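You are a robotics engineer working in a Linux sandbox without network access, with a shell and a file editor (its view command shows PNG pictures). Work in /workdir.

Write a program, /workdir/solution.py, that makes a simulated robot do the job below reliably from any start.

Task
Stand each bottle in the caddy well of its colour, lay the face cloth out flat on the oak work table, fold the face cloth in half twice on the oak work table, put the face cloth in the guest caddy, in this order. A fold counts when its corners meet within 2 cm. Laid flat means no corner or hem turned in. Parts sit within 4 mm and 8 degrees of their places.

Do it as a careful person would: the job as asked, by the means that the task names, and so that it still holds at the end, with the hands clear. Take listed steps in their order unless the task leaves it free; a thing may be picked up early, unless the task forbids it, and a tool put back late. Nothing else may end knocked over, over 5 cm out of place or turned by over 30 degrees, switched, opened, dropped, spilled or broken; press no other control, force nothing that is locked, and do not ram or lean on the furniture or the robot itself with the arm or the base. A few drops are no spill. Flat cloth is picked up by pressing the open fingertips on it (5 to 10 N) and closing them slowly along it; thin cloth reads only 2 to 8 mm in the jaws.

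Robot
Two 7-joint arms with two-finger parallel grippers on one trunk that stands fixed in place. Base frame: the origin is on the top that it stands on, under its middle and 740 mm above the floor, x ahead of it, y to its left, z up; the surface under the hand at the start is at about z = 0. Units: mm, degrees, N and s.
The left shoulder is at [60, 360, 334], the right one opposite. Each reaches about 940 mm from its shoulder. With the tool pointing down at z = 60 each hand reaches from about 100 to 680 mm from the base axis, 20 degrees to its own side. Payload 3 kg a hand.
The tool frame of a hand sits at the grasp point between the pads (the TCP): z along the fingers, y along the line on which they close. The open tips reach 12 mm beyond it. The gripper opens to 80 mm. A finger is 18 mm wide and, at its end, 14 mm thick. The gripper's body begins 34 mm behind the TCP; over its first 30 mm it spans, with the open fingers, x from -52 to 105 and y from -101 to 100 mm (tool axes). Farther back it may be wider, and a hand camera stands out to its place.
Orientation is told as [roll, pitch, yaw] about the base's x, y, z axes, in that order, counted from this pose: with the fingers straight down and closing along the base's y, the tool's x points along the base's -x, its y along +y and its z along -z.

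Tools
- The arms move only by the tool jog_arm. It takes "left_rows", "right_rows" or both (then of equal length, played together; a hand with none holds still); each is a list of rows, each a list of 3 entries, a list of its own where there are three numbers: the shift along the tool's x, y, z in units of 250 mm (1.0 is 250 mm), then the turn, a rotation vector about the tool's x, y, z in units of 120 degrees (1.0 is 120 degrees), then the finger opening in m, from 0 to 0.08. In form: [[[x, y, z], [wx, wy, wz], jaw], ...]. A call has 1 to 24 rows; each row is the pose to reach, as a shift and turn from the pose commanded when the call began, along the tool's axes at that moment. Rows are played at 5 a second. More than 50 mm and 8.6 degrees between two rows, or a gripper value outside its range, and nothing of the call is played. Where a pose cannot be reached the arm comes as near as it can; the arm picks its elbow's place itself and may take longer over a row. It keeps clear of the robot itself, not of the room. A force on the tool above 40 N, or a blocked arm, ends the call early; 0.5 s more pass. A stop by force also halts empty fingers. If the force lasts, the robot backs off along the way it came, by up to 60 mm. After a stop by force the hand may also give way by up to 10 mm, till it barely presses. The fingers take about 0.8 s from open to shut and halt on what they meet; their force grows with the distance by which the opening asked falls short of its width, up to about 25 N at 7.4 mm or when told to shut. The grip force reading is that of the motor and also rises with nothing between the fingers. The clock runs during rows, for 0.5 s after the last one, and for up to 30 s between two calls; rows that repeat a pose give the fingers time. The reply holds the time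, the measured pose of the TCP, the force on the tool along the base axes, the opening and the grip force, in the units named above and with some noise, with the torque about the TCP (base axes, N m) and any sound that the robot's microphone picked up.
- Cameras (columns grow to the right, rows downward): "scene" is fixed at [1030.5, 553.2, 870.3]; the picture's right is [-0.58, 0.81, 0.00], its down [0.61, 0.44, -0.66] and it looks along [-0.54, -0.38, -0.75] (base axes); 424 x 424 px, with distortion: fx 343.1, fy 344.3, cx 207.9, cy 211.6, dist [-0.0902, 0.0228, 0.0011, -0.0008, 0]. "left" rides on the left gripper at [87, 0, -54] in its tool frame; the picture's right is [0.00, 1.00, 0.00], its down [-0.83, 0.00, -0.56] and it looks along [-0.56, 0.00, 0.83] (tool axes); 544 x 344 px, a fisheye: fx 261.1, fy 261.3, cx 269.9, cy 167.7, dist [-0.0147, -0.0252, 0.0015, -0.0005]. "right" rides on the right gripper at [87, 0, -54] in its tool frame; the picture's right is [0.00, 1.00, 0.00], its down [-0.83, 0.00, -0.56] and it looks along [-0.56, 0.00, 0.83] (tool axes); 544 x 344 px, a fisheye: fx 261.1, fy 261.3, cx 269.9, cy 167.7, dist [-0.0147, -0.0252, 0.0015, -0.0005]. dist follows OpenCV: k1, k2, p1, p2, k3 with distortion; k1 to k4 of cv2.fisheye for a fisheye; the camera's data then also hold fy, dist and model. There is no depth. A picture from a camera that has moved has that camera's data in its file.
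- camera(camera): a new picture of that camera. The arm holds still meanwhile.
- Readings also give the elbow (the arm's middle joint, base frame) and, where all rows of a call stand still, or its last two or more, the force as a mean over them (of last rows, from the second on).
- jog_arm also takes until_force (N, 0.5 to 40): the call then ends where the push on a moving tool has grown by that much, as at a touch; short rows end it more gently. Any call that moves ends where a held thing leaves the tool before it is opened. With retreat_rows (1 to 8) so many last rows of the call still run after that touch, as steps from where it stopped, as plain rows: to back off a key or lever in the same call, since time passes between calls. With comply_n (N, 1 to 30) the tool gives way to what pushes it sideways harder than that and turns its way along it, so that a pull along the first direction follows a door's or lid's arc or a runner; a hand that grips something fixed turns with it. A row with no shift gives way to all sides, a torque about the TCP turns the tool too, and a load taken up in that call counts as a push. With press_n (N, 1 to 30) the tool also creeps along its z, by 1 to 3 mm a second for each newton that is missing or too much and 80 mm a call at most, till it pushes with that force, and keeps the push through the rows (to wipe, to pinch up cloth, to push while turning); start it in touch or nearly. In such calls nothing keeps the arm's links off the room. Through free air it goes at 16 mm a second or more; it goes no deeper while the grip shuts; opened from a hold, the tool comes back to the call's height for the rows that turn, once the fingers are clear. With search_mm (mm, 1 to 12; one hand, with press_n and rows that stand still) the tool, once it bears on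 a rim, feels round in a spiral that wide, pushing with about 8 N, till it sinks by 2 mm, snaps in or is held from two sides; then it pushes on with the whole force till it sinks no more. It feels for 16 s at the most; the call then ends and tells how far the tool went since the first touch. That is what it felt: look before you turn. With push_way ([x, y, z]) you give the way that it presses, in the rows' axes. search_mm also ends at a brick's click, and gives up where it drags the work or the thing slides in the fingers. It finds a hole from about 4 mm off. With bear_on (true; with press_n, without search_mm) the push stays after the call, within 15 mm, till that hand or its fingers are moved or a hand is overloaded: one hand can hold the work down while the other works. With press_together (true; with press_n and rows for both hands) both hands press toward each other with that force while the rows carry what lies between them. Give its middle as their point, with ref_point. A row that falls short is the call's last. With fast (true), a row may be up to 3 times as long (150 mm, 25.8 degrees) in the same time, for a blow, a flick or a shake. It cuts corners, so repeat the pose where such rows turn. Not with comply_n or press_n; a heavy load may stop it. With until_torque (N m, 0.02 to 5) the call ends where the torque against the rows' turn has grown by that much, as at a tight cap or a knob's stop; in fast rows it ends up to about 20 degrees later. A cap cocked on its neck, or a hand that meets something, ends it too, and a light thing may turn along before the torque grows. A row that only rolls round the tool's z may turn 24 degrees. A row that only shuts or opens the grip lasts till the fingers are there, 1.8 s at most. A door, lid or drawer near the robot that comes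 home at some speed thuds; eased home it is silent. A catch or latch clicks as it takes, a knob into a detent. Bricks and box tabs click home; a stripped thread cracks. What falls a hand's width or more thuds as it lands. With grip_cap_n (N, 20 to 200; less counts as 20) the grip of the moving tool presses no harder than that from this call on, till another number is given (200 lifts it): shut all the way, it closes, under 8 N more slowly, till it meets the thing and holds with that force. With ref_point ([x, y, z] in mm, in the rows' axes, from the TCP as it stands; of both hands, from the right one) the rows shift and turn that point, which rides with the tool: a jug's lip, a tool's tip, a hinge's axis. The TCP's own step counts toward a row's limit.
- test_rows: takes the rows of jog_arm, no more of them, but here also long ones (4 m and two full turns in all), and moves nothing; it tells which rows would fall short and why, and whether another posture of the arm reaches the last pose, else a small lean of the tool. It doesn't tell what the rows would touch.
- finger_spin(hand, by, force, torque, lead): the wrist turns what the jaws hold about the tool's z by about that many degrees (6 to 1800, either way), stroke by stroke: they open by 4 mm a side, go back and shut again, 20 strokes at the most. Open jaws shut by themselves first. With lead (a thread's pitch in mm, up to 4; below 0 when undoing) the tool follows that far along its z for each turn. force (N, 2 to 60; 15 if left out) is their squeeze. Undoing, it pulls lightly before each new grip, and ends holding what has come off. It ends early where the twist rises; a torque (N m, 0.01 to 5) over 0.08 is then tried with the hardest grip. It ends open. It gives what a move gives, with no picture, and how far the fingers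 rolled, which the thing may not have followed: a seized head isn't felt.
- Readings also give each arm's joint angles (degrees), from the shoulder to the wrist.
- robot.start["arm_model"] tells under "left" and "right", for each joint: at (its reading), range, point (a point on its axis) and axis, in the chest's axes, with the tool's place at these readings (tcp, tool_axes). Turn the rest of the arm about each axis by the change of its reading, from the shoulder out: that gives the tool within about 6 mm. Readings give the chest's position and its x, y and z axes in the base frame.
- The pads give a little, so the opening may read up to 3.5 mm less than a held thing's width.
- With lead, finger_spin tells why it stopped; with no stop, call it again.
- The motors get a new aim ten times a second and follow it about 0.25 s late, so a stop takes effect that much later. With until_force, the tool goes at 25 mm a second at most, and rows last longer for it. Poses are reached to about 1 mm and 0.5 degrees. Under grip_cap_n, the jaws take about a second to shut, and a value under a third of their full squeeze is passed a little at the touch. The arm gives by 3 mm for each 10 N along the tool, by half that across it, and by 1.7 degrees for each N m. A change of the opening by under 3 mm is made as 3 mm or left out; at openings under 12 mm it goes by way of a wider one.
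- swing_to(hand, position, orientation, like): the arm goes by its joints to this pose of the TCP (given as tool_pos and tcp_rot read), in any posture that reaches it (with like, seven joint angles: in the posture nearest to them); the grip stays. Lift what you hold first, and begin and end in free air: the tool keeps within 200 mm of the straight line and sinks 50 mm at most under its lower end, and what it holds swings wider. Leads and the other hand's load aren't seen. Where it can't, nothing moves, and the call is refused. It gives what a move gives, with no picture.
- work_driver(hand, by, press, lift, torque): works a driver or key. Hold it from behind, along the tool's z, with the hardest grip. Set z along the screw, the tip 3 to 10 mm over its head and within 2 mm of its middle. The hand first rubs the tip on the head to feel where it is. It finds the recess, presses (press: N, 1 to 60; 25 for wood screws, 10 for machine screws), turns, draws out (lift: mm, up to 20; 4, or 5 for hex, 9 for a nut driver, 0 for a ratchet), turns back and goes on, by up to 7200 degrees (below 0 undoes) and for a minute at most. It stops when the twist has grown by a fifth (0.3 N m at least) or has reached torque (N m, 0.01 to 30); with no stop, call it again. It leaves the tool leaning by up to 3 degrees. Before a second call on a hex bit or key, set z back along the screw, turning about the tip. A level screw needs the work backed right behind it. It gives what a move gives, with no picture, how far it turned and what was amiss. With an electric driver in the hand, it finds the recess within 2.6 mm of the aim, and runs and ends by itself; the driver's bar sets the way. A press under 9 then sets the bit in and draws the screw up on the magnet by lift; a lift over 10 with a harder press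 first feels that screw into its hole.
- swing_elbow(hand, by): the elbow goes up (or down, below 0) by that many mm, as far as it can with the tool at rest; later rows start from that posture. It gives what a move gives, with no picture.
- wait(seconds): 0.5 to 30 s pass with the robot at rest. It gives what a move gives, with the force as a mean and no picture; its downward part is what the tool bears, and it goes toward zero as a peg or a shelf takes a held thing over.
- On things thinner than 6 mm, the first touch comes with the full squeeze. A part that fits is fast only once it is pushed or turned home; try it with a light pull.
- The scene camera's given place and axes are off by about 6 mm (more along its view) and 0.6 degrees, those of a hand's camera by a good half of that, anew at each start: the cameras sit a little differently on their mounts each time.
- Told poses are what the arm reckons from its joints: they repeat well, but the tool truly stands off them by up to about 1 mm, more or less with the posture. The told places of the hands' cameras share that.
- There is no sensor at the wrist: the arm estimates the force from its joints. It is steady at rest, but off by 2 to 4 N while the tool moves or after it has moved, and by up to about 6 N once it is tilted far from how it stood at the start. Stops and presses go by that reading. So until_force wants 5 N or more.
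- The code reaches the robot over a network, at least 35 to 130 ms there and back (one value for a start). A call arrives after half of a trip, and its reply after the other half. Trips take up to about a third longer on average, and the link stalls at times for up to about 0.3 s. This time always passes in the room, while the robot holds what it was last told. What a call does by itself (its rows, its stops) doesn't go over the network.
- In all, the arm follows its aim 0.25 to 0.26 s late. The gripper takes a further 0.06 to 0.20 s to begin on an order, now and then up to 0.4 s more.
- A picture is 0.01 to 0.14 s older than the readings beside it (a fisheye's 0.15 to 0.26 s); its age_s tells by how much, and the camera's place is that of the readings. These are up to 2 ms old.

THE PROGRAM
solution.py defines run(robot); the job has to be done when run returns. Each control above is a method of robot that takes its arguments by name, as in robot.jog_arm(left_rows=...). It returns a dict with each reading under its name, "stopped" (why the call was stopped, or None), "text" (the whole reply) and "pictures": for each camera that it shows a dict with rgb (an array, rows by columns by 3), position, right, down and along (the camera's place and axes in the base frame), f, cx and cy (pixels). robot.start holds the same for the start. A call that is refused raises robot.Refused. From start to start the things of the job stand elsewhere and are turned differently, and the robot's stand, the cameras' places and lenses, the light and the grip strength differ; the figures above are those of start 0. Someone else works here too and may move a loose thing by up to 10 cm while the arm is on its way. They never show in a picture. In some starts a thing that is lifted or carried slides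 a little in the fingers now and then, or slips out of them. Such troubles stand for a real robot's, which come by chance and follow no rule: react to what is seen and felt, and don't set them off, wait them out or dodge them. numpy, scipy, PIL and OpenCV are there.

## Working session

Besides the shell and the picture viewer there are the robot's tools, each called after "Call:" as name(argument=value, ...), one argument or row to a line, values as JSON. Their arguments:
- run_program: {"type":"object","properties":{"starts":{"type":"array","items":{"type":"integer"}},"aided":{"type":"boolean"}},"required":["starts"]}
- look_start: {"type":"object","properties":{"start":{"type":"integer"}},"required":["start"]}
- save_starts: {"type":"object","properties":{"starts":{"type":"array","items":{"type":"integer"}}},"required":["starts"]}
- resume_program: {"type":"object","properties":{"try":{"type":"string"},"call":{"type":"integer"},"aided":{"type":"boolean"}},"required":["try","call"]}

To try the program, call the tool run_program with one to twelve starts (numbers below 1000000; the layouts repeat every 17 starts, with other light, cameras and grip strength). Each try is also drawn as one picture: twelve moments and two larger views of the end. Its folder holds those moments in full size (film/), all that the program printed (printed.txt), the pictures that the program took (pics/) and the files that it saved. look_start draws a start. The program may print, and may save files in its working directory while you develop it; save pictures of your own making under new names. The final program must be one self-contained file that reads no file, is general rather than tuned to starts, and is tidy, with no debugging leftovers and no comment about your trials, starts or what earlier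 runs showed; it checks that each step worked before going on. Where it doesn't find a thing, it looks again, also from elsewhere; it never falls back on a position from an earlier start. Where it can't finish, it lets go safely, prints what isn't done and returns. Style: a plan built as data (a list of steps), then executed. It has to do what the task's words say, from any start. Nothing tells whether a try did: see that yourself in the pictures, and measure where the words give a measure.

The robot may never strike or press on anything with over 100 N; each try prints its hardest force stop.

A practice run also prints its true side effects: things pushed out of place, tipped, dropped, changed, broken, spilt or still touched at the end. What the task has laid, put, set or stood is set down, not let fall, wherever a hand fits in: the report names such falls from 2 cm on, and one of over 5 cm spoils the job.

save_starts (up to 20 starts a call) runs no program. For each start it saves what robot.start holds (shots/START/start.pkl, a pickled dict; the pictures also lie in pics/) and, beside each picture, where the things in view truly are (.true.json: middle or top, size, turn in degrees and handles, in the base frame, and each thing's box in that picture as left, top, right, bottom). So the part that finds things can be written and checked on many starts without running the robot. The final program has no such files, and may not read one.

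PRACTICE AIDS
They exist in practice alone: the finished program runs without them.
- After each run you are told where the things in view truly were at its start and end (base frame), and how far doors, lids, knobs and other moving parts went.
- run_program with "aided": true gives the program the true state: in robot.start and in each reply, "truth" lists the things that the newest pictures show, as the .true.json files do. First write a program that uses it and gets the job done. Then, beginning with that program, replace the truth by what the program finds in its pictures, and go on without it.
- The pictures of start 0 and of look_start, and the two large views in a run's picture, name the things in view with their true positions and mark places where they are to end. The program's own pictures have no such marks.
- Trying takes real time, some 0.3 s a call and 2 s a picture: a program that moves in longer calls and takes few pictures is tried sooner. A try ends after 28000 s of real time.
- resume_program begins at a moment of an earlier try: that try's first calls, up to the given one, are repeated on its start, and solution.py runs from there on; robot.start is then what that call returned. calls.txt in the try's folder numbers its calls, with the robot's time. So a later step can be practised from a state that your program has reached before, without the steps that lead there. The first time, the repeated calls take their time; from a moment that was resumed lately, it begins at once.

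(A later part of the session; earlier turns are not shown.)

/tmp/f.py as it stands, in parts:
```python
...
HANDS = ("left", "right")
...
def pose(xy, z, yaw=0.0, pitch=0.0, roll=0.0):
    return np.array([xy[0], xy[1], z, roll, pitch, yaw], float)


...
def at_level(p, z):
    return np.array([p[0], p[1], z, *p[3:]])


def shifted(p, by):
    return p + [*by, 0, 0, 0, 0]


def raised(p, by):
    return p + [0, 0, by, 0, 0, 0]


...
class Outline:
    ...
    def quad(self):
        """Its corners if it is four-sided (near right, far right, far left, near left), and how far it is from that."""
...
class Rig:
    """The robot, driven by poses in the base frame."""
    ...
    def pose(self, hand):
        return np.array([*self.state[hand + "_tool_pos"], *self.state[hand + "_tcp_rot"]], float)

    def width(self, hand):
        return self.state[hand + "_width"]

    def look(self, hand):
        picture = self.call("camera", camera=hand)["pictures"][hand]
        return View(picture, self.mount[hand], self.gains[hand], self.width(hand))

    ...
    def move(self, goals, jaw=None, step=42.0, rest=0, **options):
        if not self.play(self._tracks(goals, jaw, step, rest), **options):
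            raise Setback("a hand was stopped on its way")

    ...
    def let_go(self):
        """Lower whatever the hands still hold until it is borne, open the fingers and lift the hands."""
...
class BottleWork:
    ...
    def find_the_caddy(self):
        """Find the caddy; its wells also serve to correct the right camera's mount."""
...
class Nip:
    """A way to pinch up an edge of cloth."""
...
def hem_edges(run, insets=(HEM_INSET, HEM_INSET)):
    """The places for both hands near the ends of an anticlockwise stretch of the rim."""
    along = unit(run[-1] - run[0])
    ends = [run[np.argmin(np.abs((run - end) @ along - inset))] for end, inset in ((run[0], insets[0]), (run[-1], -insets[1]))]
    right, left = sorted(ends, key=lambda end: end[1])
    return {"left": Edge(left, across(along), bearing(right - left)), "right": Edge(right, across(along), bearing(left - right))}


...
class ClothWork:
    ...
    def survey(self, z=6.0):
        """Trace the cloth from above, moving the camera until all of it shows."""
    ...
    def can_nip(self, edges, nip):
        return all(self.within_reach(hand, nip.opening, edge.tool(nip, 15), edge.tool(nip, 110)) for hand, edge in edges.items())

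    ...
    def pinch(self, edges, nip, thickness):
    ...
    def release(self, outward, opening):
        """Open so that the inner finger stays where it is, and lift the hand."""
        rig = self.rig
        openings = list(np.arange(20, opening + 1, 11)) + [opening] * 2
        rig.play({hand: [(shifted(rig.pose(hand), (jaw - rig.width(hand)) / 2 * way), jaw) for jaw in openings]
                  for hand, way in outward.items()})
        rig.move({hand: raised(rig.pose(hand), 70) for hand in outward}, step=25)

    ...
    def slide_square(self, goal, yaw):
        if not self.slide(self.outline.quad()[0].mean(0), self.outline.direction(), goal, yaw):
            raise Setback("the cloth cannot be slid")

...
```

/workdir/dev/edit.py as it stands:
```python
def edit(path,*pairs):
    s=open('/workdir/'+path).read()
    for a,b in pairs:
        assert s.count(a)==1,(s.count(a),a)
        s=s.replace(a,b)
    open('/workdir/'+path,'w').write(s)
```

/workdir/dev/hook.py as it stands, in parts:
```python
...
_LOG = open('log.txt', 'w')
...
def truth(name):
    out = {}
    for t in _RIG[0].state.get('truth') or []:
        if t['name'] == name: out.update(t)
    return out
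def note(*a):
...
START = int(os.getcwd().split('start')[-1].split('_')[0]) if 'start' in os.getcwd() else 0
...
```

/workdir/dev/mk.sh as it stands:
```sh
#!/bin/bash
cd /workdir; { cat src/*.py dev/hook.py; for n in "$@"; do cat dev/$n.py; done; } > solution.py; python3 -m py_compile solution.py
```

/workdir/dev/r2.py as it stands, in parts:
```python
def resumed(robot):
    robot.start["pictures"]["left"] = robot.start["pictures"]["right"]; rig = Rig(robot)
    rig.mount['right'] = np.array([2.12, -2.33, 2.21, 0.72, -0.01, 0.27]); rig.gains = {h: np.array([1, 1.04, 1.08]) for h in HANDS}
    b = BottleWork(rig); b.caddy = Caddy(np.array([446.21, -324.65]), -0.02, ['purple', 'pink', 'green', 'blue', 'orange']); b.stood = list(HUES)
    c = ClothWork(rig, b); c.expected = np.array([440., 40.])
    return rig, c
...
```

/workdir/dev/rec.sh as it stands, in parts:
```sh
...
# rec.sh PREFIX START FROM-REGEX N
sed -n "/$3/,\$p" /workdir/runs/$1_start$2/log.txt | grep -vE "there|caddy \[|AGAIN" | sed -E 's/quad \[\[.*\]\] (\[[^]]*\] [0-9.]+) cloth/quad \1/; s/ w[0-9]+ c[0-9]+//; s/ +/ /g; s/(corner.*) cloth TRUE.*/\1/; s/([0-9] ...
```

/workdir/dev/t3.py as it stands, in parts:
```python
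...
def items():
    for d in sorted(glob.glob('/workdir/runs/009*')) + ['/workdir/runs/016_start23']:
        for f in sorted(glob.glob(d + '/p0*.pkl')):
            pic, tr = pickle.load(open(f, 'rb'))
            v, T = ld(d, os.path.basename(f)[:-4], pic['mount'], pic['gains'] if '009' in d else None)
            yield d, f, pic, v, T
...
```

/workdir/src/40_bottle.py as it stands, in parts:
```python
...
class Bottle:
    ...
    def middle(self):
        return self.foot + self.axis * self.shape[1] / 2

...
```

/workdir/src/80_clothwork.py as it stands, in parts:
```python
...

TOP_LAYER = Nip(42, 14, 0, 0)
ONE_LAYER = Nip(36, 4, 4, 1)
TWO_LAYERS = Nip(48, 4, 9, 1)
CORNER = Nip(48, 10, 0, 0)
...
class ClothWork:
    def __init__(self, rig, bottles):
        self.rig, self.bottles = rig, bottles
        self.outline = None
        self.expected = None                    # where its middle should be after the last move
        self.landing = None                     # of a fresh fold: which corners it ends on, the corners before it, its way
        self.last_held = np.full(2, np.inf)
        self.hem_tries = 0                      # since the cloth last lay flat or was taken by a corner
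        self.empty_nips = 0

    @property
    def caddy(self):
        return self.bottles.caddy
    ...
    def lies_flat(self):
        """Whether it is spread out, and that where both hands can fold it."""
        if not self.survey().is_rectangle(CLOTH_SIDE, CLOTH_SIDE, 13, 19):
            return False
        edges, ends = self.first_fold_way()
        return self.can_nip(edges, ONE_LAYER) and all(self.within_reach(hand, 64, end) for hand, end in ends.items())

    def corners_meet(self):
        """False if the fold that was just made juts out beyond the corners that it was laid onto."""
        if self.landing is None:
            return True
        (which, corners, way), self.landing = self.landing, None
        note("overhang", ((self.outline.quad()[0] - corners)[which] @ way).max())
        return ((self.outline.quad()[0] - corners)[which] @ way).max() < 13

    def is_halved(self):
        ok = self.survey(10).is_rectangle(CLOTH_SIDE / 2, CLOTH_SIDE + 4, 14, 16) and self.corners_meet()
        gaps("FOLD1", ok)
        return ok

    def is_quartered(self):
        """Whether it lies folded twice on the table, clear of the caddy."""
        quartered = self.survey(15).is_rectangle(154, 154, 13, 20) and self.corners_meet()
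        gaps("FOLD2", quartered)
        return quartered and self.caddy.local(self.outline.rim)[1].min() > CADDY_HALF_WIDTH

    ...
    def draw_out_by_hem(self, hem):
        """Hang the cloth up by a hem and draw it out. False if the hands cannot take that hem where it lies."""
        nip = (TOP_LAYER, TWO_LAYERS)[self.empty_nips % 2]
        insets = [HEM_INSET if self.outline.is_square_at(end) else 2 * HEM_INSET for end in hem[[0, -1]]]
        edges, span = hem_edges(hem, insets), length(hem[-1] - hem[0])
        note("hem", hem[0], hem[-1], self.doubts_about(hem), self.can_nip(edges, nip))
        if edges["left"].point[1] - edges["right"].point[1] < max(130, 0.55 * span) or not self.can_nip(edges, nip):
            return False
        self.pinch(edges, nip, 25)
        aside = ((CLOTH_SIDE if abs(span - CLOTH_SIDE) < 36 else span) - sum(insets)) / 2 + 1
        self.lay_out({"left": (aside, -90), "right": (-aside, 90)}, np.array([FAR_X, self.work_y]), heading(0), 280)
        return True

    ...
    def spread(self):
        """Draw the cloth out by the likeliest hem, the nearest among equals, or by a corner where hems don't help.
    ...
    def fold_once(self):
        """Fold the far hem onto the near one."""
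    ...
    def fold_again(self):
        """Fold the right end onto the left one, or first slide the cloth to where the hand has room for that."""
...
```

```bash
cd /workdir; grep -v "there\|quad" runs/046_start402/log.txt | cut -c1-220
```

```text
[550s w4 c2 p1] VAR Nip(opening=42, outside=-12, tilt=0, scoop=0) True cloth TRUE [[377, 194, 3], [377, 198, 14], [362, -93, 19], [364, -105, 4]] top 22.0 open 0.51
[570s w67 c8 p2] nip [(19.3, 9.0), (19.4, 7.1)] 
[572s w77 c10 p3] LIFT [8.5, 6.4] cloth TRUE [[437, 193, 55], [427, 197, 64], [407, -97, 65], [415, -106, 56]] top 87.0 open 0.35
[585s w103 c16 p4] VAR Nip(opening=30, outside=-12, tilt=0, scoop=0) True cloth TRUE [[389, 195, 3], [371, 196, 24], [353, -96, 10], [353, -99, 3]] top 24.0 open 0.51
[600s w139 c22 p5] nip [(19.6, 8.5), (18.8, 4.8)] 
[602s w148 c24 p6] LIFT [8.5, 4.8] cloth TRUE [[421, 195, 64], [413, 197, 65], [398, -97, 65], [340, -78, 3]] top 88.0 open 0.44
[616s w172 c30 p7] VAR Nip(opening=56, outside=30, tilt=0, scoop=0) True cloth TRUE [[365, 199, 3], [361, 200, 11], [348, -94, 10], [338, -80, 3]] top 22.0 open 0.49
[632s w205 c36 p8] nip [(19.8, 3.5), (18.0, 3.1)] 
[634s w212 c38 p9] LIFT [2.9, 2.8] cloth TRUE [[334, 203, 3], [392, 199, 92], [369, -92, 84], [320, -81, 3]] top 92.0 open 0.48
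[647s w236 c44 p10] VAR Nip(opening=42, outside=14, tilt=0, scoop=0) True cloth TRUE [[333, 205, 3], [336, 204, 15], [320, -90, 15], [319, -80, 4]] top 22.0 open 0.51
[668s w279 c50 p11] nip [(19.2, 6.6), (20.0, 6.9)] 
[670s w286 c52 p12] LIFT [6.6, 4.3] cloth TRUE [[372, 204, 70], [374, 199, 103], [357, -90, 91], [299, -66, 9]] top 103.0 open 0.42
[683s w308 c58 p13] VAR Nip(opening=30, outside=-22, tilt=0, scoop=0) True cloth TRUE [[315, 206, 3], [318, 205, 24], [299, -87, 14], [299, -71, 8]] top 24.0 open 0.52
[702s w350 c64 p14] nip [(19.7, 5.0), (19.6, 0.0)] 
[702s w350 c64 p14] SETBACK the fingers closed on nothing 
[720s w386 c71 p15] VAR Nip(opening=22, outside=-14, tilt=0, scoop=0) False cloth TRUE [[311, 209, 3], [316, 210, 16], [298, -88, 13], [297, -70, 6]] top 21.0 open 0.52
[735s w418 c77 p16] nip [(18.9, 0.0), (18.7, 0.0)] 
[735s w418 c77 p16] SETBACK the fingers closed on nothing 
[753s w456 c84 p17] VAR Nip(opening=42, outside=-12, tilt=0, scoop=0) True cloth TRUE [[318, 211, 3], [322, 210, 16], [312, -91, 12], [311, -75, 6]] top 21.0 open 0.51
[773s w504 c90 p18] nip [(19.5, 6.2), (19.6, 9.8)] 
[775s w513 c92 p19] LIFT [6.0, 9.2] cloth TRUE [[305, 197, 3], [373, 208, 62], [361, -91, 64], [367, -76, 56]] top 88.0 open 0.42
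```

```bash
cd /workdir; cat > dev/r3.py <<'E'

def run(robot):
    rig, c = resumed(robot)
    for nip in [Nip(56, 30, 0, 0), Nip(56, 26, 0, 0), Nip(48, 24, 0, 0), Nip(64, 36, 0, 0)] * 4:
        c.survey(10)
        if abs(c.outline.middle[0] - 450) > 35:
            c.slide_square(np.array([465., 40.]), 0.0); c.survey(10)
        nr, fr, fl, nl = c.outline.quad()[0]
        edges = hem_edges(c.outline.run(nl, nr), (20, 20))
        note('VAR', nip, c.can_nip(edges, nip), 'cloth')
        try:
            c.pinch(edges, nip, 25)
            low = {h: rig.pose(h) for h in HANDS}
            rig.move({h: shifted(raised(low[h], 70), np.array([30., 0])) for h in HANDS}, step=20, rest=3)
            rig.look('right'); note('LIFT', [rig.width(h) for h in HANDS], 'cloth')
            t = np.array(truth('face cloth')['own_corners'], float)
            by = {}
            for h, (top, bot) in dict(left=(1, 0), right=(2, 3)).items():
                by[h] = shifted(at_level(rig.pose(h), 27), (t[bot] - t[top])[:2] + (0, 3)) if t[bot][2] < 20 and t[top][2] > 40 else raised(low[h], 8)
            rig.move(by, step=20, rest=1)
            c.release({h: np.array([-0.6, 0]) for h in HANDS}, 53)
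        except Setback as s:
            note('SETBACK', s); rig.let_go()
E
dev/mk.sh r2 r3
```

```text
(no output)
```

Call:
resume_program(
  try="042_start402",
  call=262,
  aided=true,
)

```text
start 402: the program ran to its end; ended at 1228 s after 272 calls; force stops 0; side effects: none; picture: runs/047_start402/film.png
truly, at the start (base frame, mm): after sun bottle middle [313.0, 375.0, 44.0], turned -102.0 degrees; bath foam bottle middle [393.0, 255.0, 44.0], turned -93.0 degrees; hand wash bottle middle [382.0, 469.0, 39.0], turned 18.0 degrees; bath salts bottle middle [313.0, 255.0, 37.0], turned -75.0 degrees; shampoo bottle middle [353.0, 315.0, 44.0], turned -66.0 degrees; face cloth middle [311.0, -40.0, 12.0], its own corners [[367.0, 74.0, 3.0], [284.0, 128.0, 3.0], [222.0, -153.0, 10.0], [330.0, -206.0, 8.0]], 42% lying open; oak work table top [303.0, 0.0, 0.0], turned -90.0 degrees; guest caddy top [290.0, -325.0, 5.0], turned -90.0 degrees; toiletries tray middle [353.0, 315.0, 6.0], turned -90.0 degrees
truly, at the end (base frame, mm): after sun bottle middle [446.0, -236.0, 44.0], turned -136.0 degrees; bath foam bottle middle [447.0, -280.0, 44.0], turned -39.0 degrees; hand wash bottle middle [447.0, -324.0, 44.0], turned -38.0 degrees; bath salts bottle middle [446.0, -369.0, 37.0], turned -75.0 degrees; shampoo bottle middle [446.0, -413.0, 44.0], turned -103.0 degrees; face cloth middle [423.0, 36.0, 7.0], its own corners [[346.0, 174.0, 3.0], [319.0, 175.0, 11.0], [355.0, -116.0, 3.0], [387.0, -114.0, 3.0]], 57% lying open; oak work table top [303.0, 0.0, 0.0], turned -90.0 degrees; toiletries tray middle [353.0, 315.0, 6.0], turned -90.0 degrees; guest caddy middle [328.0, -325.0, 14.0], turned -90.0 degrees; yellow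 t-shirt middle [591.0, -371.0, 32.0], its own corners (two of the hem, then the upper outer ends) [[512.0, -376.0, 1.0], [584.0, -367.0, 1.0], [640.0, -469.0, 1.0], [536.0, -294.0, 1.0]], the middle of its top edge [675.0, -393.0, 5.0], 20% lying open
```

```bash
cd /workdir; grep -v "there\|quad" runs/047_start402/log.txt | cut -d']' -f2- | sed 's/opening=//; s/outside=//; s/, tilt=0, scoop=0//; s/cloth TRUE//' | cut -c1-160
```

```text
 VAR Nip(56, 30) True  [[377, 194, 3], [377, 198, 14], [362, -93, 19], [364, -105, 4]] top 22.0 open 0.51
 nip [(18.3, 7.6), (18.8, 8.3)] 
 LIFT [2.9, 2.9]  [[359, 196, 3], [407, 192, 92], [388, -93, 90], [342, -103, 4]] top 93.0 open 0.5
 slide left [402.44  44.24  20.     0.     0.    -6.02] [465.  40.  20.   0.   0.   0.] 
 VAR Nip(56, 26) True  [[396, 183, 3], [378, 184, 15], [385, -105, 12], [409, -110, 3]] top 22.0 open 0.54
 nip [(18.8, 8.3), (21.0, 5.9)] 
 LIFT [2.9, 3.4]  [[377, 185, 3], [414, 180, 96], [419, -103, 97], [387, -109, 4]] top 97.0 open 0.46
 VAR Nip(48, 24) True  [[372, 180, 3], [349, 183, 13], [358, -108, 4], [388, -110, 3]] top 24.0 open 0.56
 nip [(18.2, 7.1), (17.9, 6.7)] 
 LIFT [2.7, 2.8]  [[355, 182, 3], [382, 180, 90], [390, -107, 83], [370, -109, 4]] top 90.0 open 0.46
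 VAR Nip(64, 36) True  [[357, 184, 3], [334, 185, 12], [351, -109, 9], [374, -108, 3]] top 24.0 open 0.56
 nip [(19.9, 5.3), (20.3, 6.2)] 
 LIFT [2.9, 3.4]  [[331, 182, 3], [363, 181, 96], [378, -106, 92], [350, -107, 4]] top 96.0 open 0.46
 slide left [392.56  44.7   20.     0.     0.    -0.65] [465.  40.  20.   0.   0.  -0.] 
 VAR Nip(56, 30) True  [[396, 179, 3], [373, 181, 13], [393, -108, 5], [420, -110, 3]] top 23.0 open 0.56
 nip [(18.0, 6.4), (18.3, 7.1)] 
 LIFT [2.8, 2.8]  [[376, 179, 3], [405, 178, 91], [423, -105, 84], [400, -112, 4]] top 91.0 open 0.46
 VAR Nip(56, 26) True  [[375, 178, 3], [351, 179, 11], [381, -113, 7], [405, -110, 3]] top 24.0 open 0.55
 nip [(17.9, 2.9), (19.4, 4.3)] 
 LIFT [2.9, 4.2]  [[351, 176, 3], [387, 175, 99], [414, -106, 92], [385, -113, 4]] top 99.0 open 0.46
 VAR Nip(48, 24) True  [[348, 177, 3], [322, 174, 9], [358, -115, 12], [385, -113, 3]] top 24.0 open 0.56
 nip [(18.1, 5.3), (18.0, 7.1)] 
 LIFT [2.7, 2.8]  [[330, 173, 3], [356, 167, 87], [393, -117, 83], [369, -116, 4]] top 87.0 open 0.45
 slide left [405.36  35.54  20.     0.     0.     3.07] [465.  40.  20.   0.   0.   0.] 
 VAR Nip(64, 36) True  [[394, 180, 3], [371, 182, 12], [395, -107, 12], [417, -107, 3]] top 24.0 open 0.55
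 nip [(18.3, 7.8), (18.9, 8.5)] 
 LIFT [2.9, 3.4]  [[371, 179, 3], [399, 176, 94], [423, -107, 90], [394, -111, 4]] top 94.0 open 0.46
 VAR Nip(56, 30) True  [[371, 180, 3], [346, 183, 11], [366, -112, 5], [393, -110, 3]] top 24.0 open 0.56
 nip [(18.0, 7.6), (17.6, 6.9)] 
 LIFT [2.8, 2.7]  [[352, 179, 3], [378, 179, 90], [397, -110, 84], [375, -112, 4]] top 90.0 open 0.47
 VAR Nip(56, 26) True  [[353, 181, 3], [329, 184, 12], [354, -111, 3], [379, -111, 3]] top 24.0 open 0.56
 nip [(17.9, 2.9), (19.2, 4.2)] 
 LIFT [2.9, 4.1]  [[329, 179, 3], [365, 178, 98], [387, -103, 97], [358, -114, 4]] top 98.0 open 0.46
 slide left [391.74  31.1   20.     0.     0.     5.45] [465.  40.  20.   0.   0.  -0.] 
 VAR Nip(48, 24) True  [[406, 190, 3], [378, 179, 9], [382, -103, 11], [414, -101, 3]] top 24.0 open 0.56
 nip [(18.3, 6.2), (17.0, 6.7)] 
 LIFT [2.8, 2.8]  [[390, 191, 3], [412, 164, 86], [414, -108, 82], [397, -102, 4]] top 86.0 open 0.48
 VAR Nip(64, 36) True  [[386, 200, 3], [366, 205, 12], [365, -88, 5], [398, -88, 3]] top 23.0 open 0.56
 nip [(19.0, 3.4), (18.0, 2.4)] 
 LIFT [3.2, 2.2]  [[358, 200, 3], [395, 199, 98], [388, -86, 69], [371, -90, 4]] top 98.0 open 0.44
 VAR Nip(56, 30) False  [[353, 198, 3], [328, 198, 9], [336, -83, 5], [375, -92, 4]] top 24.0 open 0.54
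 nip [(18.1, 2.8), (17.7, 5.5)] 
 LIFT [2.8, 2.7]  [[331, 199, 3], [360, 190, 89], [362, -82, 83], [354, -94, 4]] top 89.0 open 0.46
 slide left [393.99  60.18  20.     0.     0.    -0.27] [465.  40.  20.   0.   0.  -0.] 
 VAR Nip(56, 26) True  [[397, 175, 3], [375, 180, 12], [386, -107, 3], [423, -112, 4]] top 23.0 open 0.55
 nip [(18.8, 2.9), (18.0, 6.2)] 
 LIFT [2.9, 6.0]  [[373, 175, 3], [410, 178, 99], [416, -106, 72], [402, -113, 4]] top 99.0 open 0.46
 VAR Nip(48, 24) True  [[369, 175, 3], [342, 178, 9], [379, -113, 4], [407, -110, 4]] top 24.0 open 0.56
 nip [(18.0, 6.6), (17.6, 0.0)] 
 SETBACK the fingers closed on nothing 
 VAR Nip(64, 36) True  [[371, 176, 3], [345, 175, 15], [374, -115, 3], [407, -111, 3]] top 23.0 open 0.55
 nip [(19.1, 7.7), (17.9, 4.3)] 
 LIFT [3.1, 4.3]  [[346, 174, 3], [375, 172, 96], [399, -112, 70], [381, -115, 4]] top 96.0 open 0.46
```

```bash
cd /workdir; python3 - <<'E'
import sys; sys.path.insert(0,'dev')
from edit import edit
edit('src/80_clothwork.py',
('''TOP_LAYER = Nip(42, 14, 0, 0)
''','''TOP_LAYER = Nip(42, 14, 0, 0)
UPPER_HEM = Nip(56, 30, 0, 0)           # draws the upper of two hems out into the jaws
'''),
('''        self.empty_nips = 0

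    @property
    def caddy''','''        self.hem_nip = TOP_LAYER
        self.empty_nips = 0
        self.refolded = False

    @property
    def caddy'''),
('''        """False if the fold that was just made juts out beyond the corners that it was laid onto."""
''','''        """False if the fold that was just made juts out beyond the corners that it was laid onto.

        Folding may also drag the whole cloth a little, so a doubtful fold is made anew only once.
        """
'''),
('''        return ((self.outline.quad()[0] - corners)[which] @ way).max() < 13
''','''        meet = ((self.outline.quad()[0] - corners)[which] @ way).max() < (19 if self.refolded else 13)
        self.refolded |= not meet
        return meet
'''),
('''        nip = (TOP_LAYER, TWO_LAYERS)[self.empty_nips % 2]
''','''        nip = (self.hem_nip, TWO_LAYERS)[self.empty_nips % 2]
'''),
('''        self.pinch(edges, nip, 25)
        aside =''','''        self.pinch(edges, nip, 25)
        self.hem_nip = UPPER_HEM
        aside ='''))
E
cat > dev/r4.py <<'E'

def run(robot):
  try:
    rig = Rig(robot); job = BottleWork(rig); c = ClothWork(rig, job)
    job.find_the_caddy(); c.survey()
    for cycle in range(4):
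        for n in range(1, 16):
            try: c.spread()
            except Setback as s: note('SETBACK', s); rig.let_go()
            if c.lies_flat(): break
        else: return note('CYCLE', cycle, 'STUCK')
        note('CYCLE', cycle, 'tries', n)
        if cycle == 3 or rig.state['t'] > 600: return
        c.fold_once()
        if c.is_halved() and (cycle + START) % 2:
            c.fold_again(); c.is_quartered()
        c.survey()
  except Exception as e:
    import traceback; traceback.print_exc(file=_LOG); _LOG.flush(); print('CRASH', repr(e)[:100])
E
dev/mk.sh r4
```

```text
(no output)
```

Call:
run_program(
  starts=[300,301,302,303,304,305,306,307],
  aided=true,
)

```text
start 300: the program ran to its end; ended at 161 s after 69 calls; force stops 1, the hardest at 40 N; side effects: gc bath foam is still touched; gc cloth is still touched; picture: runs/048_start300/film.png
truly, at the start (base frame, mm): after sun bottle middle [313.0, 375.0, 44.0], turned -102.0 degrees; bath foam bottle middle [393.0, 255.0, 44.0], turned -93.0 degrees; hand wash bottle middle [382.0, 469.0, 39.0], turned 18.0 degrees; bath salts bottle middle [313.0, 255.0, 37.0], turned -75.0 degrees; shampoo bottle middle [353.0, 315.0, 44.0], turned -66.0 degrees; face cloth middle [311.0, -40.0, 12.0], its own corners [[367.0, 74.0, 3.0], [284.0, 128.0, 3.0], [222.0, -153.0, 10.0], [330.0, -206.0, 8.0]], 42% lying open; oak work table top [303.0, 0.0, 0.0], turned -90.0 degrees; guest caddy top [290.0, -325.0, 5.0], turned -90.0 degrees; toiletries tray middle [353.0, 315.0, 6.0], turned -90.0 degrees; yellow t-shirt middle [591.0, -371.0, 32.0], its own corners (two of the hem, then the upper outer ends) [[512.0, -376.0, 1.0], [584.0, -367.0, 1.0], [640.0, -469.0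, 1.0], [536.0, -294.0, 1.0]], the middle of its top edge [675.0, -393.0, 5.0], 20% lying open
truly, at the end (base frame, mm): bath foam bottle middle [394.0, 255.0, 44.0], turned -96.0 degrees; bath salts bottle middle [313.0, 254.0, 37.0], turned -75.0 degrees; shampoo bottle middle [353.0, 314.0, 44.0], turned -66.0 degrees; face cloth middle [452.0, 34.0, 8.0], its own corners [[377.0, 183.0, 3.0], [405.0, 189.0, 35.0], [413.0, -108.0, 30.0], [383.0, -117.0, 4.0]], 52% lying open; oak work table top [303.0, 0.0, 0.0], turned -90.0 degrees; guest caddy top [290.0, -325.0, 5.0], turned -90.0 degrees; toiletries tray middle [353.0, 314.0, 6.0], turned -90.0 degrees; guest caddy middle [328.0, -325.0, 14.0], turned -90.0 degrees; yellow t-shirt middle [591.0, -371.0, 32.0], its own corners (two of the hem, then the upper outer ends) [[512.0, -376.0, 1.0], [584.0, -367.0, 1.0], [640.0, -469.0, 1.0], [536.0, -294.0, 1.0]], the middle of its top edge [675.0, -393.0, 5.0], 20% lying open
CRASH Setback('a hand was stopped on its way')

start 301: the program ran to its end; ended at 626 s after 251 calls; force stops 0; side effects: none; picture: runs/048_start301/film.png
truly, at the start (base frame, mm): after sun bottle middle [325.0, 279.0, 44.0], turned -111.0 degrees; bath foam bottle middle [385.0, 148.0, 44.0], turned -102.0 degrees; hand wash bottle middle [438.0, 372.0, 39.0], turned 166.0 degrees; bath salts bottle middle [306.0, 161.0, 37.0], turned -84.0 degrees; shampoo bottle middle [355.0, 213.0, 44.0], turned -75.0 degrees; face cloth middle [327.0, -117.0, 12.0], its own corners [[385.0, -5.0, 3.0], [303.0, 51.0, 3.0], [234.0, -228.0, 10.0], [350.0, -286.0, 3.0]], 43% lying open; oak work table top [303.0, -100.0, 0.0], turned -90.0 degrees; guest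 caddy top [291.0, -425.0, 5.0], turned -90.0 degrees; toiletries tray middle [355.0, 213.0, 6.0], turned -99.0 degrees; yellow t-shirt middle [591.0, -471.0, 32.0], its own corners (two of the hem, then the upper outer ends) [[512.0, -475.0, 1.0], [584.0, -467.0, 1.0], [640.0, -569.0, 1.0], [536.0, -394.0, 1.0]], the middle of its top edge [675.0, -493.0, 5.0], 20% lying open
truly, at the end (base frame, mm): after sun bottle middle [325.0, 278.0, 44.0], turned -111.0 degrees; bath foam bottle middle [385.0, 148.0, 44.0], turned -109.0 degrees; hand wash bottle middle [438.0, 372.0, 39.0], turned 166.0 degrees; bath salts bottle middle [306.0, 160.0, 37.0], turned -84.0 degrees; shampoo bottle middle [355.0, 213.0, 44.0], turned -75.0 degrees; face cloth middle [527.0, -67.0, 3.0], its own corners [[373.0, 89.0, 5.0], [374.0, -212.0, 4.0], [673.0, -213.0, 9.0], [670.0, 77.0, 13.0]], 100% lying open; oak work table top [303.0, -100.0, 0.0], turned -90.0 degrees; guest caddy top [291.0, -425.0, 5.0], turned -90.0 degrees

start 302: the program ran to its end; ended at 301 s after 124 calls; force stops 1, the hardest at 40 N; side effects: gc bath foam is still touched; gc cloth is still touched; picture: runs/048_start302/film.png
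truly, at the start (base frame, mm): after sun bottle middle [303.0, 277.0, 44.0], turned -84.0 degrees; bath foam bottle middle [415.0, 186.0, 44.0], turned -75.0 degrees; hand wash bottle middle [357.0, 299.0, 44.0], turned 132.0 degrees; bath salts bottle middle [339.0, 162.0, 37.0], turned -57.0 degrees; shampoo bottle middle [359.0, 232.0, 44.0], turned -48.0 degrees; face cloth middle [356.0, -128.0, 12.0], its own corners [[411.0, -14.0, 3.0], [327.0, 40.0, 3.0], [266.0, -241.0, 10.0], [384.0, -296.0, 3.0]], 43% lying open; oak work table top [303.0, -100.0, 0.0], turned -90.0 degrees; guest caddy top [290.0, -425.0, 5.0], turned -90.0 degrees; toiletries tray middle [359.0, 232.0, 6.0], turned -72.0 degrees; yellow t-shirt middle [591.0, -471.0, 32.0], its own corners (two of the hem, then the upper outer ends) [[512.0, -476.0, 1.0], [584.0, -467.0, 1.0], [640.0, -569.0, 1.0], [536.0, -394.0, 1.0]], the middle of its top edge [675.0, -493.0, 5.0], 20% lying open
truly, at the end (base frame, mm): after sun bottle middle [303.0, 277.0, 44.0], turned -84.0 degrees; bath foam bottle middle [414.0, 187.0, 44.0], turned -79.0 degrees; hand wash bottle middle [357.0, 299.0, 44.0], turned 132.0 degrees; bath salts bottle middle [339.0, 162.0, 37.0], turned -57.0 degrees; shampoo bottle middle [359.0, 232.0, 44.0], turned -48.0 degrees; face cloth middle [433.0, -39.0, 9.0], its own corners [[397.0, -192.0, 23.0], [375.0, -198.0, 3.0], [362.0, 100.0, 3.0], [406.0, 104.0, 14.0]], 49% lying open; oak work table top [303.0, -100.0, 0.0], turned -90.0 degrees; guest caddy top [290.0, -425.0, 5.0], turned -90.0 degrees; toiletries tray middle [359.0, 232.0, 6.0], turned -72.0 degrees; clock case tray middle [503.0, -190.0, -180.0], turned -90.0 degrees; guest caddy middle [328.0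, -425.0, 14.0], turned -90.0 degrees; yellow t-shirt middle [591.0, -471.0, 32.0], its own corners (two of the hem, then the upper outer ends) [[512.0, -476.0, 1.0], [584.0, -467.0, 1.0], [640.0, -569.0, 1.0], [536.0, -394.0, 1.0]], the middle of its top edge [675.0, -493.0, 5.0], 20% lying open; clock dial tray middle [503.0, -490.0, -180.0], turned -90.0 degrees
CRASH Setback('a hand was stopped on its way')

start 303: the program ran to its end; ended at 340 s after 135 calls; force stops 0; side effects: none; picture: runs/048_start303/film.png
truly, at the start (base frame, mm): after sun bottle middle [325.0, 373.0, 44.0], turned -96.0 degrees; bath foam bottle middle [416.0, 261.0, 44.0], turned -87.0 degrees; hand wash bottle middle [432.0, 456.0, 39.0], turned 152.0 degrees; bath salts bottle middle [337.0, 253.0, 37.0], turned -69.0 degrees; shampoo bottle middle [371.0, 317.0, 44.0], turned -60.0 degrees; face cloth middle [378.0, -9.0, 12.0], its own corners [[415.0, 112.0, 3.0], [324.0, 153.0, 3.0], [307.0, -135.0, 10.0], [432.0, -171.0, 3.0]], 43% lying open; oak work table top [303.0, 0.0, 0.0], turned -90.0 degrees; guest caddy top [290.0, -325.0, 5.0], turned -90.0 degrees; toiletries tray middle [371.0, 317.0, 6.0], turned -84.0 degrees
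truly, at the end (base frame, mm): after sun bottle middle [325.0, 373.0, 44.0], turned -96.0 degrees; bath foam bottle middle [416.0, 261.0, 44.0], turned -87.0 degrees; hand wash bottle middle [432.0, 456.0, 39.0], turned 152.0 degrees; bath salts bottle middle [337.0, 253.0, 37.0], turned -69.0 degrees; shampoo bottle middle [371.0, 317.0, 44.0], turned -60.0 degrees; face cloth middle [536.0, 38.0, 3.0], its own corners [[692.0, -112.0, 3.0], [403.0, -120.0, 3.0], [381.0, 179.0, 3.0], [678.0, 174.0, 3.0]], 100% lying open; oak work table top [303.0, 0.0, 0.0], turned -90.0 degrees; guest caddy top [290.0, -325.0, 5.0], turned -90.0 degrees; toiletries tray middle [371.0, 317.0, 6.0], turned -84.0 degrees

start 304: the program ran to its end; ended at 623 s after 237 calls; force stops 0; side effects: none; picture: runs/048_start304/film.png
truly, at the start (base frame, mm): after sun bottle middle [313.0, 275.0, 44.0], turned -102.0 degrees; bath foam bottle middle [393.0, 155.0, 44.0], turned -93.0 degrees; hand wash bottle middle [354.0, 347.0, 39.0], turned 39.0 degrees; bath salts bottle middle [313.0, 155.0, 37.0], turned -75.0 degrees; shampoo bottle middle [353.0, 215.0, 44.0], turned -66.0 degrees; face cloth middle [345.0, -77.0, 12.0], its own corners [[398.0, 38.0, 3.0], [313.0, 91.0, 3.0], [257.0, -191.0, 10.0], [376.0, -245.0, 3.0]], 42% lying open; oak work table top [303.0, -100.0, 0.0], turned -90.0 degrees; guest caddy top [291.0, -425.0, 5.0], turned -90.0 degrees; toiletries tray middle [353.0, 215.0, 6.0], turned -90.0 degrees
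truly, at the end (base frame, mm): after sun bottle middle [313.0, 274.0, 44.0], turned -102.0 degrees; bath foam bottle middle [394.0, 156.0, 44.0], turned -101.0 degrees; hand wash bottle middle [354.0, 347.0, 39.0], turned 39.0 degrees; bath salts bottle middle [313.0, 154.0, 37.0], turned -75.0 degrees; shampoo bottle middle [353.0, 214.0, 44.0], turned -66.0 degrees; face cloth middle [508.0, -64.0, 3.0], its own corners [[355.0, -222.0, 3.0], [655.0, -215.0, 10.0], [657.0, 82.0, 5.0], [357.0, 80.0, 3.0]], 100% lying open; oak work table top [303.0, -100.0, 0.0], turned -90.0 degrees; guest caddy top [291.0, -425.0, 5.0], turned -90.0 degrees

start 305: the program ran to its end; ended at 388 s after 149 calls; force stops 0; side effects: none; picture: runs/048_start305/film.png
truly, at the start (base frame, mm): after sun bottle middle [306.0, 375.0, 44.0], turned -101.0 degrees; bath foam bottle middle [388.0, 257.0, 44.0], turned -92.0 degrees; hand wash bottle middle [454.0, 372.0, 39.0], turned -108.0 degrees; bath salts bottle middle [308.0, 255.0, 37.0], turned -74.0 degrees; shampoo bottle middle [347.0, 316.0, 44.0], turned -65.0 degrees; face cloth middle [375.0, -4.0, 12.0], its own corners [[428.0, 111.0, 3.0], [343.0, 164.0, 3.0], [288.0, -119.0, 10.0], [407.0, -172.0, 3.0]], 42% lying open; oak work table top [303.0, 0.0, 0.0], turned -90.0 degrees; guest caddy top [290.0, -325.0, 5.0], turned -90.0 degrees; toiletries tray middle [347.0, 316.0, 6.0], turned -89.0 degrees
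truly, at the end (base frame, mm): after sun bottle middle [306.0, 375.0, 44.0], turned -101.0 degrees; bath foam bottle middle [341.0, 245.0, 19.0], turned -73.0 degrees; hand wash bottle middle [454.0, 372.0, 39.0], turned -108.0 degrees; bath salts bottle middle [250.0, 273.0, 19.0], turned -116.0 degrees; shampoo bottle middle [347.0, 316.0, 44.0], turned -65.0 degrees; face cloth middle [523.0, 38.0, 3.0], its own corners [[681.0, -114.0, 3.0], [388.0, -120.0, 3.0], [369.0, 179.0, 6.0], [669.0, 183.0, 3.0]], 100% lying open; oak work table top [303.0, 0.0, 0.0], turned -90.0 degrees; guest caddy top [290.0, -325.0, 5.0], turned -90.0 degrees; toiletries tray middle [347.0, 316.0, 6.0], turned -89.0 degrees

start 306: the program ran to its end; ended at 801 s after 289 calls; force stops 0; side effects: none; picture: runs/048_start306/film.png
truly, at the start (base frame, mm): after sun bottle middle [363.0, 375.0, 44.0], turned -102.0 degrees; bath foam bottle middle [443.0, 255.0, 44.0], turned -93.0 degrees; hand wash bottle middle [504.0, 411.0, 39.0], turned 60.0 degrees; bath salts bottle middle [363.0, 255.0, 37.0], turned -75.0 degrees; shampoo bottle middle [403.0, 315.0, 44.0], turned -66.0 degrees; face cloth middle [416.0, -17.0, 12.0], its own corners [[471.0, 97.0, 3.0], [387.0, 151.0, 3.0], [327.0, -131.0, 10.0], [445.0, -185.0, 3.0]], 43% lying open; oak work table top [353.0, 0.0, 0.0], turned -90.0 degrees; guest caddy top [340.0, -325.0, 5.0], turned -90.0 degrees; toiletries tray middle [403.0, 315.0, 6.0], turned -90.0 degrees; yellow t-shirt middle [641.0, -371.0, 32.0], its own corners (two of the hem, then the upper outer ends) [[562.0, -376.0, 1.0], [634.0, -367.0, 1.0], [690.0, -469.0, 1.0], [586.0, -294.0, 1.0]], the middle of its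 top edge [725.0, -393.0, 5.0], 20% lying open
truly, at the end (base frame, mm): after sun bottle middle [363.0, 375.0, 44.0], turned -102.0 degrees; bath foam bottle middle [442.0, 257.0, 44.0], turned -105.0 degrees; hand wash bottle middle [504.0, 411.0, 39.0], turned 60.0 degrees; bath salts bottle middle [363.0, 255.0, 37.0], turned -75.0 degrees; shampoo bottle middle [403.0, 315.0, 44.0], turned -66.0 degrees; face cloth middle [555.0, 51.0, 9.0], its own corners [[434.0, -56.0, 23.0], [470.0, -27.0, 3.0], [550.0, 156.0, 3.0], [555.0, 211.0, 3.0]], 50% lying open; oak work table top [353.0, 0.0, 0.0], turned -90.0 degrees; guest caddy top [340.0, -325.0, 5.0], turned -90.0 degrees; toiletries tray middle [403.0, 315.0, 6.0], turned -90.0 degrees

start 307: the program ran to its end; ended at 548 s after 215 calls; force stops 0; side effects: none; picture: runs/048_start307/film.png
truly, at the start (base frame, mm): after sun bottle middle [333.0, 292.0, 44.0], turned -104.0 degrees; bath foam bottle middle [408.0, 169.0, 44.0], turned -95.0 degrees; hand wash bottle middle [413.0, 289.0, 44.0], turned -86.0 degrees; bath salts bottle middle [328.0, 172.0, 37.0], turned -77.0 degrees; shampoo bottle middle [371.0, 231.0, 44.0], turned -68.0 degrees; face cloth middle [306.0, -154.0, 14.0], its own corners [[365.0, -41.0, 3.0], [281.0, 13.0, 3.0], [215.0, -264.0, 11.0], [313.0, -313.0, 35.0]], 41% lying open; oak work table top [303.0, -100.0, 0.0], turned -90.0 degrees; guest caddy top [291.0, -425.0, 5.0], turned -90.0 degrees; toiletries tray middle [371.0, 231.0, 6.0], turned -92.0 degrees
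truly, at the end (base frame, mm): after sun bottle middle [333.0, 292.0, 44.0], turned -104.0 degrees; bath foam bottle middle [362.0, 163.0, 19.0], turned -69.0 degrees; hand wash bottle middle [413.0, 289.0, 44.0], turned -86.0 degrees; bath salts bottle middle [326.0, 175.0, 37.0], turned -76.0 degrees; shampoo bottle middle [371.0, 231.0, 44.0], turned -68.0 degrees; face cloth middle [525.0, -52.0, 3.0], its own corners [[688.0, -203.0, 4.0], [672.0, 84.0, 11.0], [374.0, 91.0, 11.0], [392.0, -207.0, 3.0]], 100% lying open; oak work table top [303.0, -100.0, 0.0], turned -90.0 degrees; guest caddy top [291.0, -425.0, 5.0], turned -90.0 degrees
```

```bash
cd /workdir; for d in runs/048_*; do echo $d; grep -h "CYCLE\|FOLD\|SETBACK\|\] nip\|\] slide\|\] corner\|Error" $d/log.txt | cut -d']' -f2- | sed -E 's/ slide.*/ sl/; s/ corner.*/ cor/; s/\([0-9.]+, ([0-9.]+)\)/\1/g; s/ nip / /; s/FOLD1 \[(.*)\] \[(.*)\] \|/F1(\1;\2)/; s/FOLD2.*\] ([0-9]+) \|/F2=\1/; s/ +/ /g' | tr '\n' ' ' | sed 's/CYCLE \([0-9]\) tries \([0-9]*\)/==> \2\n/g'; echo; done
```

```text
runs/048_start300
 sl  [0.0, 3.0]   SETBACK the fingers closed on nothing   [0.0, 6.2]   SETBACK the fingers closed on nothing   [5.2, 5.8]   ==> 4
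   [7.8, 3.0]  
runs/048_start301
 sl  [0.0, 7.4]   SETBACK the fingers closed on nothing   [0.0, 7.7]   SETBACK the fingers closed on nothing   [8.2, 3.4]   ==> 4
   [4.8, 6.7]   F1( 1. 3. 10.;-3. 12. 17.) True   [7.7]   F2=9 True   cor  [6.0]   [5.3, 3.8]   ==> 2
   [5.3, 5.3]   F1( 7. -11. -19.; -5. -5. -20.) True   [5.8, 4.6]   ==> 1
   [7.0, 7.2]   F1( 14. -10. -18.; 1. -9. -19.) True   [8.9]   F2=20 True   cor  [0.0]   SETBACK the fingers closed on nothing   cor  [12.0]   cor  [2.6]   cor  [8.2]   [4.6, 3.1]   [3.6, 4.6]   ==> 6
  
runs/048_start302
 sl  [9.3, 7.6]   ==> 2
   [7.5, 6.8]   F1(-4. 10. 18.;-6. 12. 16.) True   [8.4, 7.9]   ==> 1
   [7.5, 6.5]   F1(-12. 4. 16.;-8. 8. 16.) True   [8.2]   F2=15 True   cor  [5.2]   [3.5, 7.7]   ==> 2
   [7.8, 7.7]  
runs/048_start303
 [6.2, 4.7]   ==> 1
   [6.2, 6.2]   F1(-1. 5. 8.;-3. 14. 16.) True   [7.4]   F2=8 True   cor  [6.2]   [7.0, 6.6]   ==> 2
   [6.2, 5.5]   F1(12. -9. -5.; -2. -7. -17.) True   [6.6, 7.0]   ==> 1
   [6.6, 7.8]   F1(27. -9. 0.; 6. -4. -17.) False   [3.1, 7.0]   ==> 1
  
runs/048_start304
 sl  [0.0, 2.7]   SETBACK the fingers closed on nothing   [0.0, 7.1]   SETBACK the fingers closed on nothing   [5.5, 4.6]   ==> 4
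   [7.3, 3.6]   F1(0. 3. 9.;-2. 10. 9.) True   [3.6, 6.7]   ==> 1
   [7.3, 5.9]   F1( 2. 6. 10.;-5. 9. 14.) True   [8.6]   F2=12 True   cor  [6.3]   cor  [6.7]   cor  [7.1]   sl  [0.0, 6.7]   SETBACK the fingers closed on nothing   [0.0, 8.4]   SETBACK the fingers closed on nothing   [6.5, 8.0]   [3.4, 3.1]   [6.3, 2.5]   ==> 9
  
runs/048_start305
 [8.7, 4.7]   ==> 1
   [7.4, 5.9]   F1( 3. 7. 11.;-5. 14. 16.) True   [8.4]   F2=10 True   cor  [7.8]   cor  [7.4]   [7.8, 4.0]   ==> 3
   [6.2, 2.8]   F1( 20. -1. -13.; 12. -2. -14.) False   [7.1, 6.5]   ==> 1
   [6.5, 7.1]   F1( 11. -14. -17.; 2. -11. -17.) False   [7.8, 7.1]   ==> 1
  
runs/048_start306
 [3.8, 5.2]   ==> 1
   [7.4, 3.8]   F1( 1. 5. 10.;-2. 14. 17.) True   [7.4, 7.4]   ==> 1
   [2.8, 3.8]   F1(2. 8. 5.;-7. 15. 17.) True   [8.4]   F2=13 True   cor  [3.0]   [6.4, 6.2]   [7.0, 6.4]   [0.0, 2.4]   SETBACK the fingers closed on nothing   [8.0, 7.4]   [6.8, 6.4]   [0.0, 2.4]   SETBACK the fingers closed on nothing   cor  [7.0]   [7.6, 6.6]   [8.4, 6.2]   [5.6, 4.2]   [7.2, 6.0]   [4.4, 4.0]   [6.0, 6.8]   cor  [6.8]   CYCLE 2 STUCK  
runs/048_start307
 sl  [10.3, 6.8]   ==> 2
   [8.6, 5.9]   F1(1. 9. 8.;-3. 13. 16.) True   [8.8]   F2=12 True   cor  [6.3]   [6.3, 3.2]   ==> 2
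   [8.3, 6.5]   F1( 8. -10. -17.; 3. -9. -7.) True   [8.5, 2.9]   ==> 1
   [6.1, 4.3]   F1( 14. -13. -18.; 6. -9. -12.) True   [7.6]   F2=19 True   cor  [2.0]   SETBACK it slipped out of the fingers   cor  [0.0]   SETBACK the fingers closed on nothing   cor  [7.6]   sl  [7.0, 8.6]   [3.1, 6.1]   ==> 6
  
```

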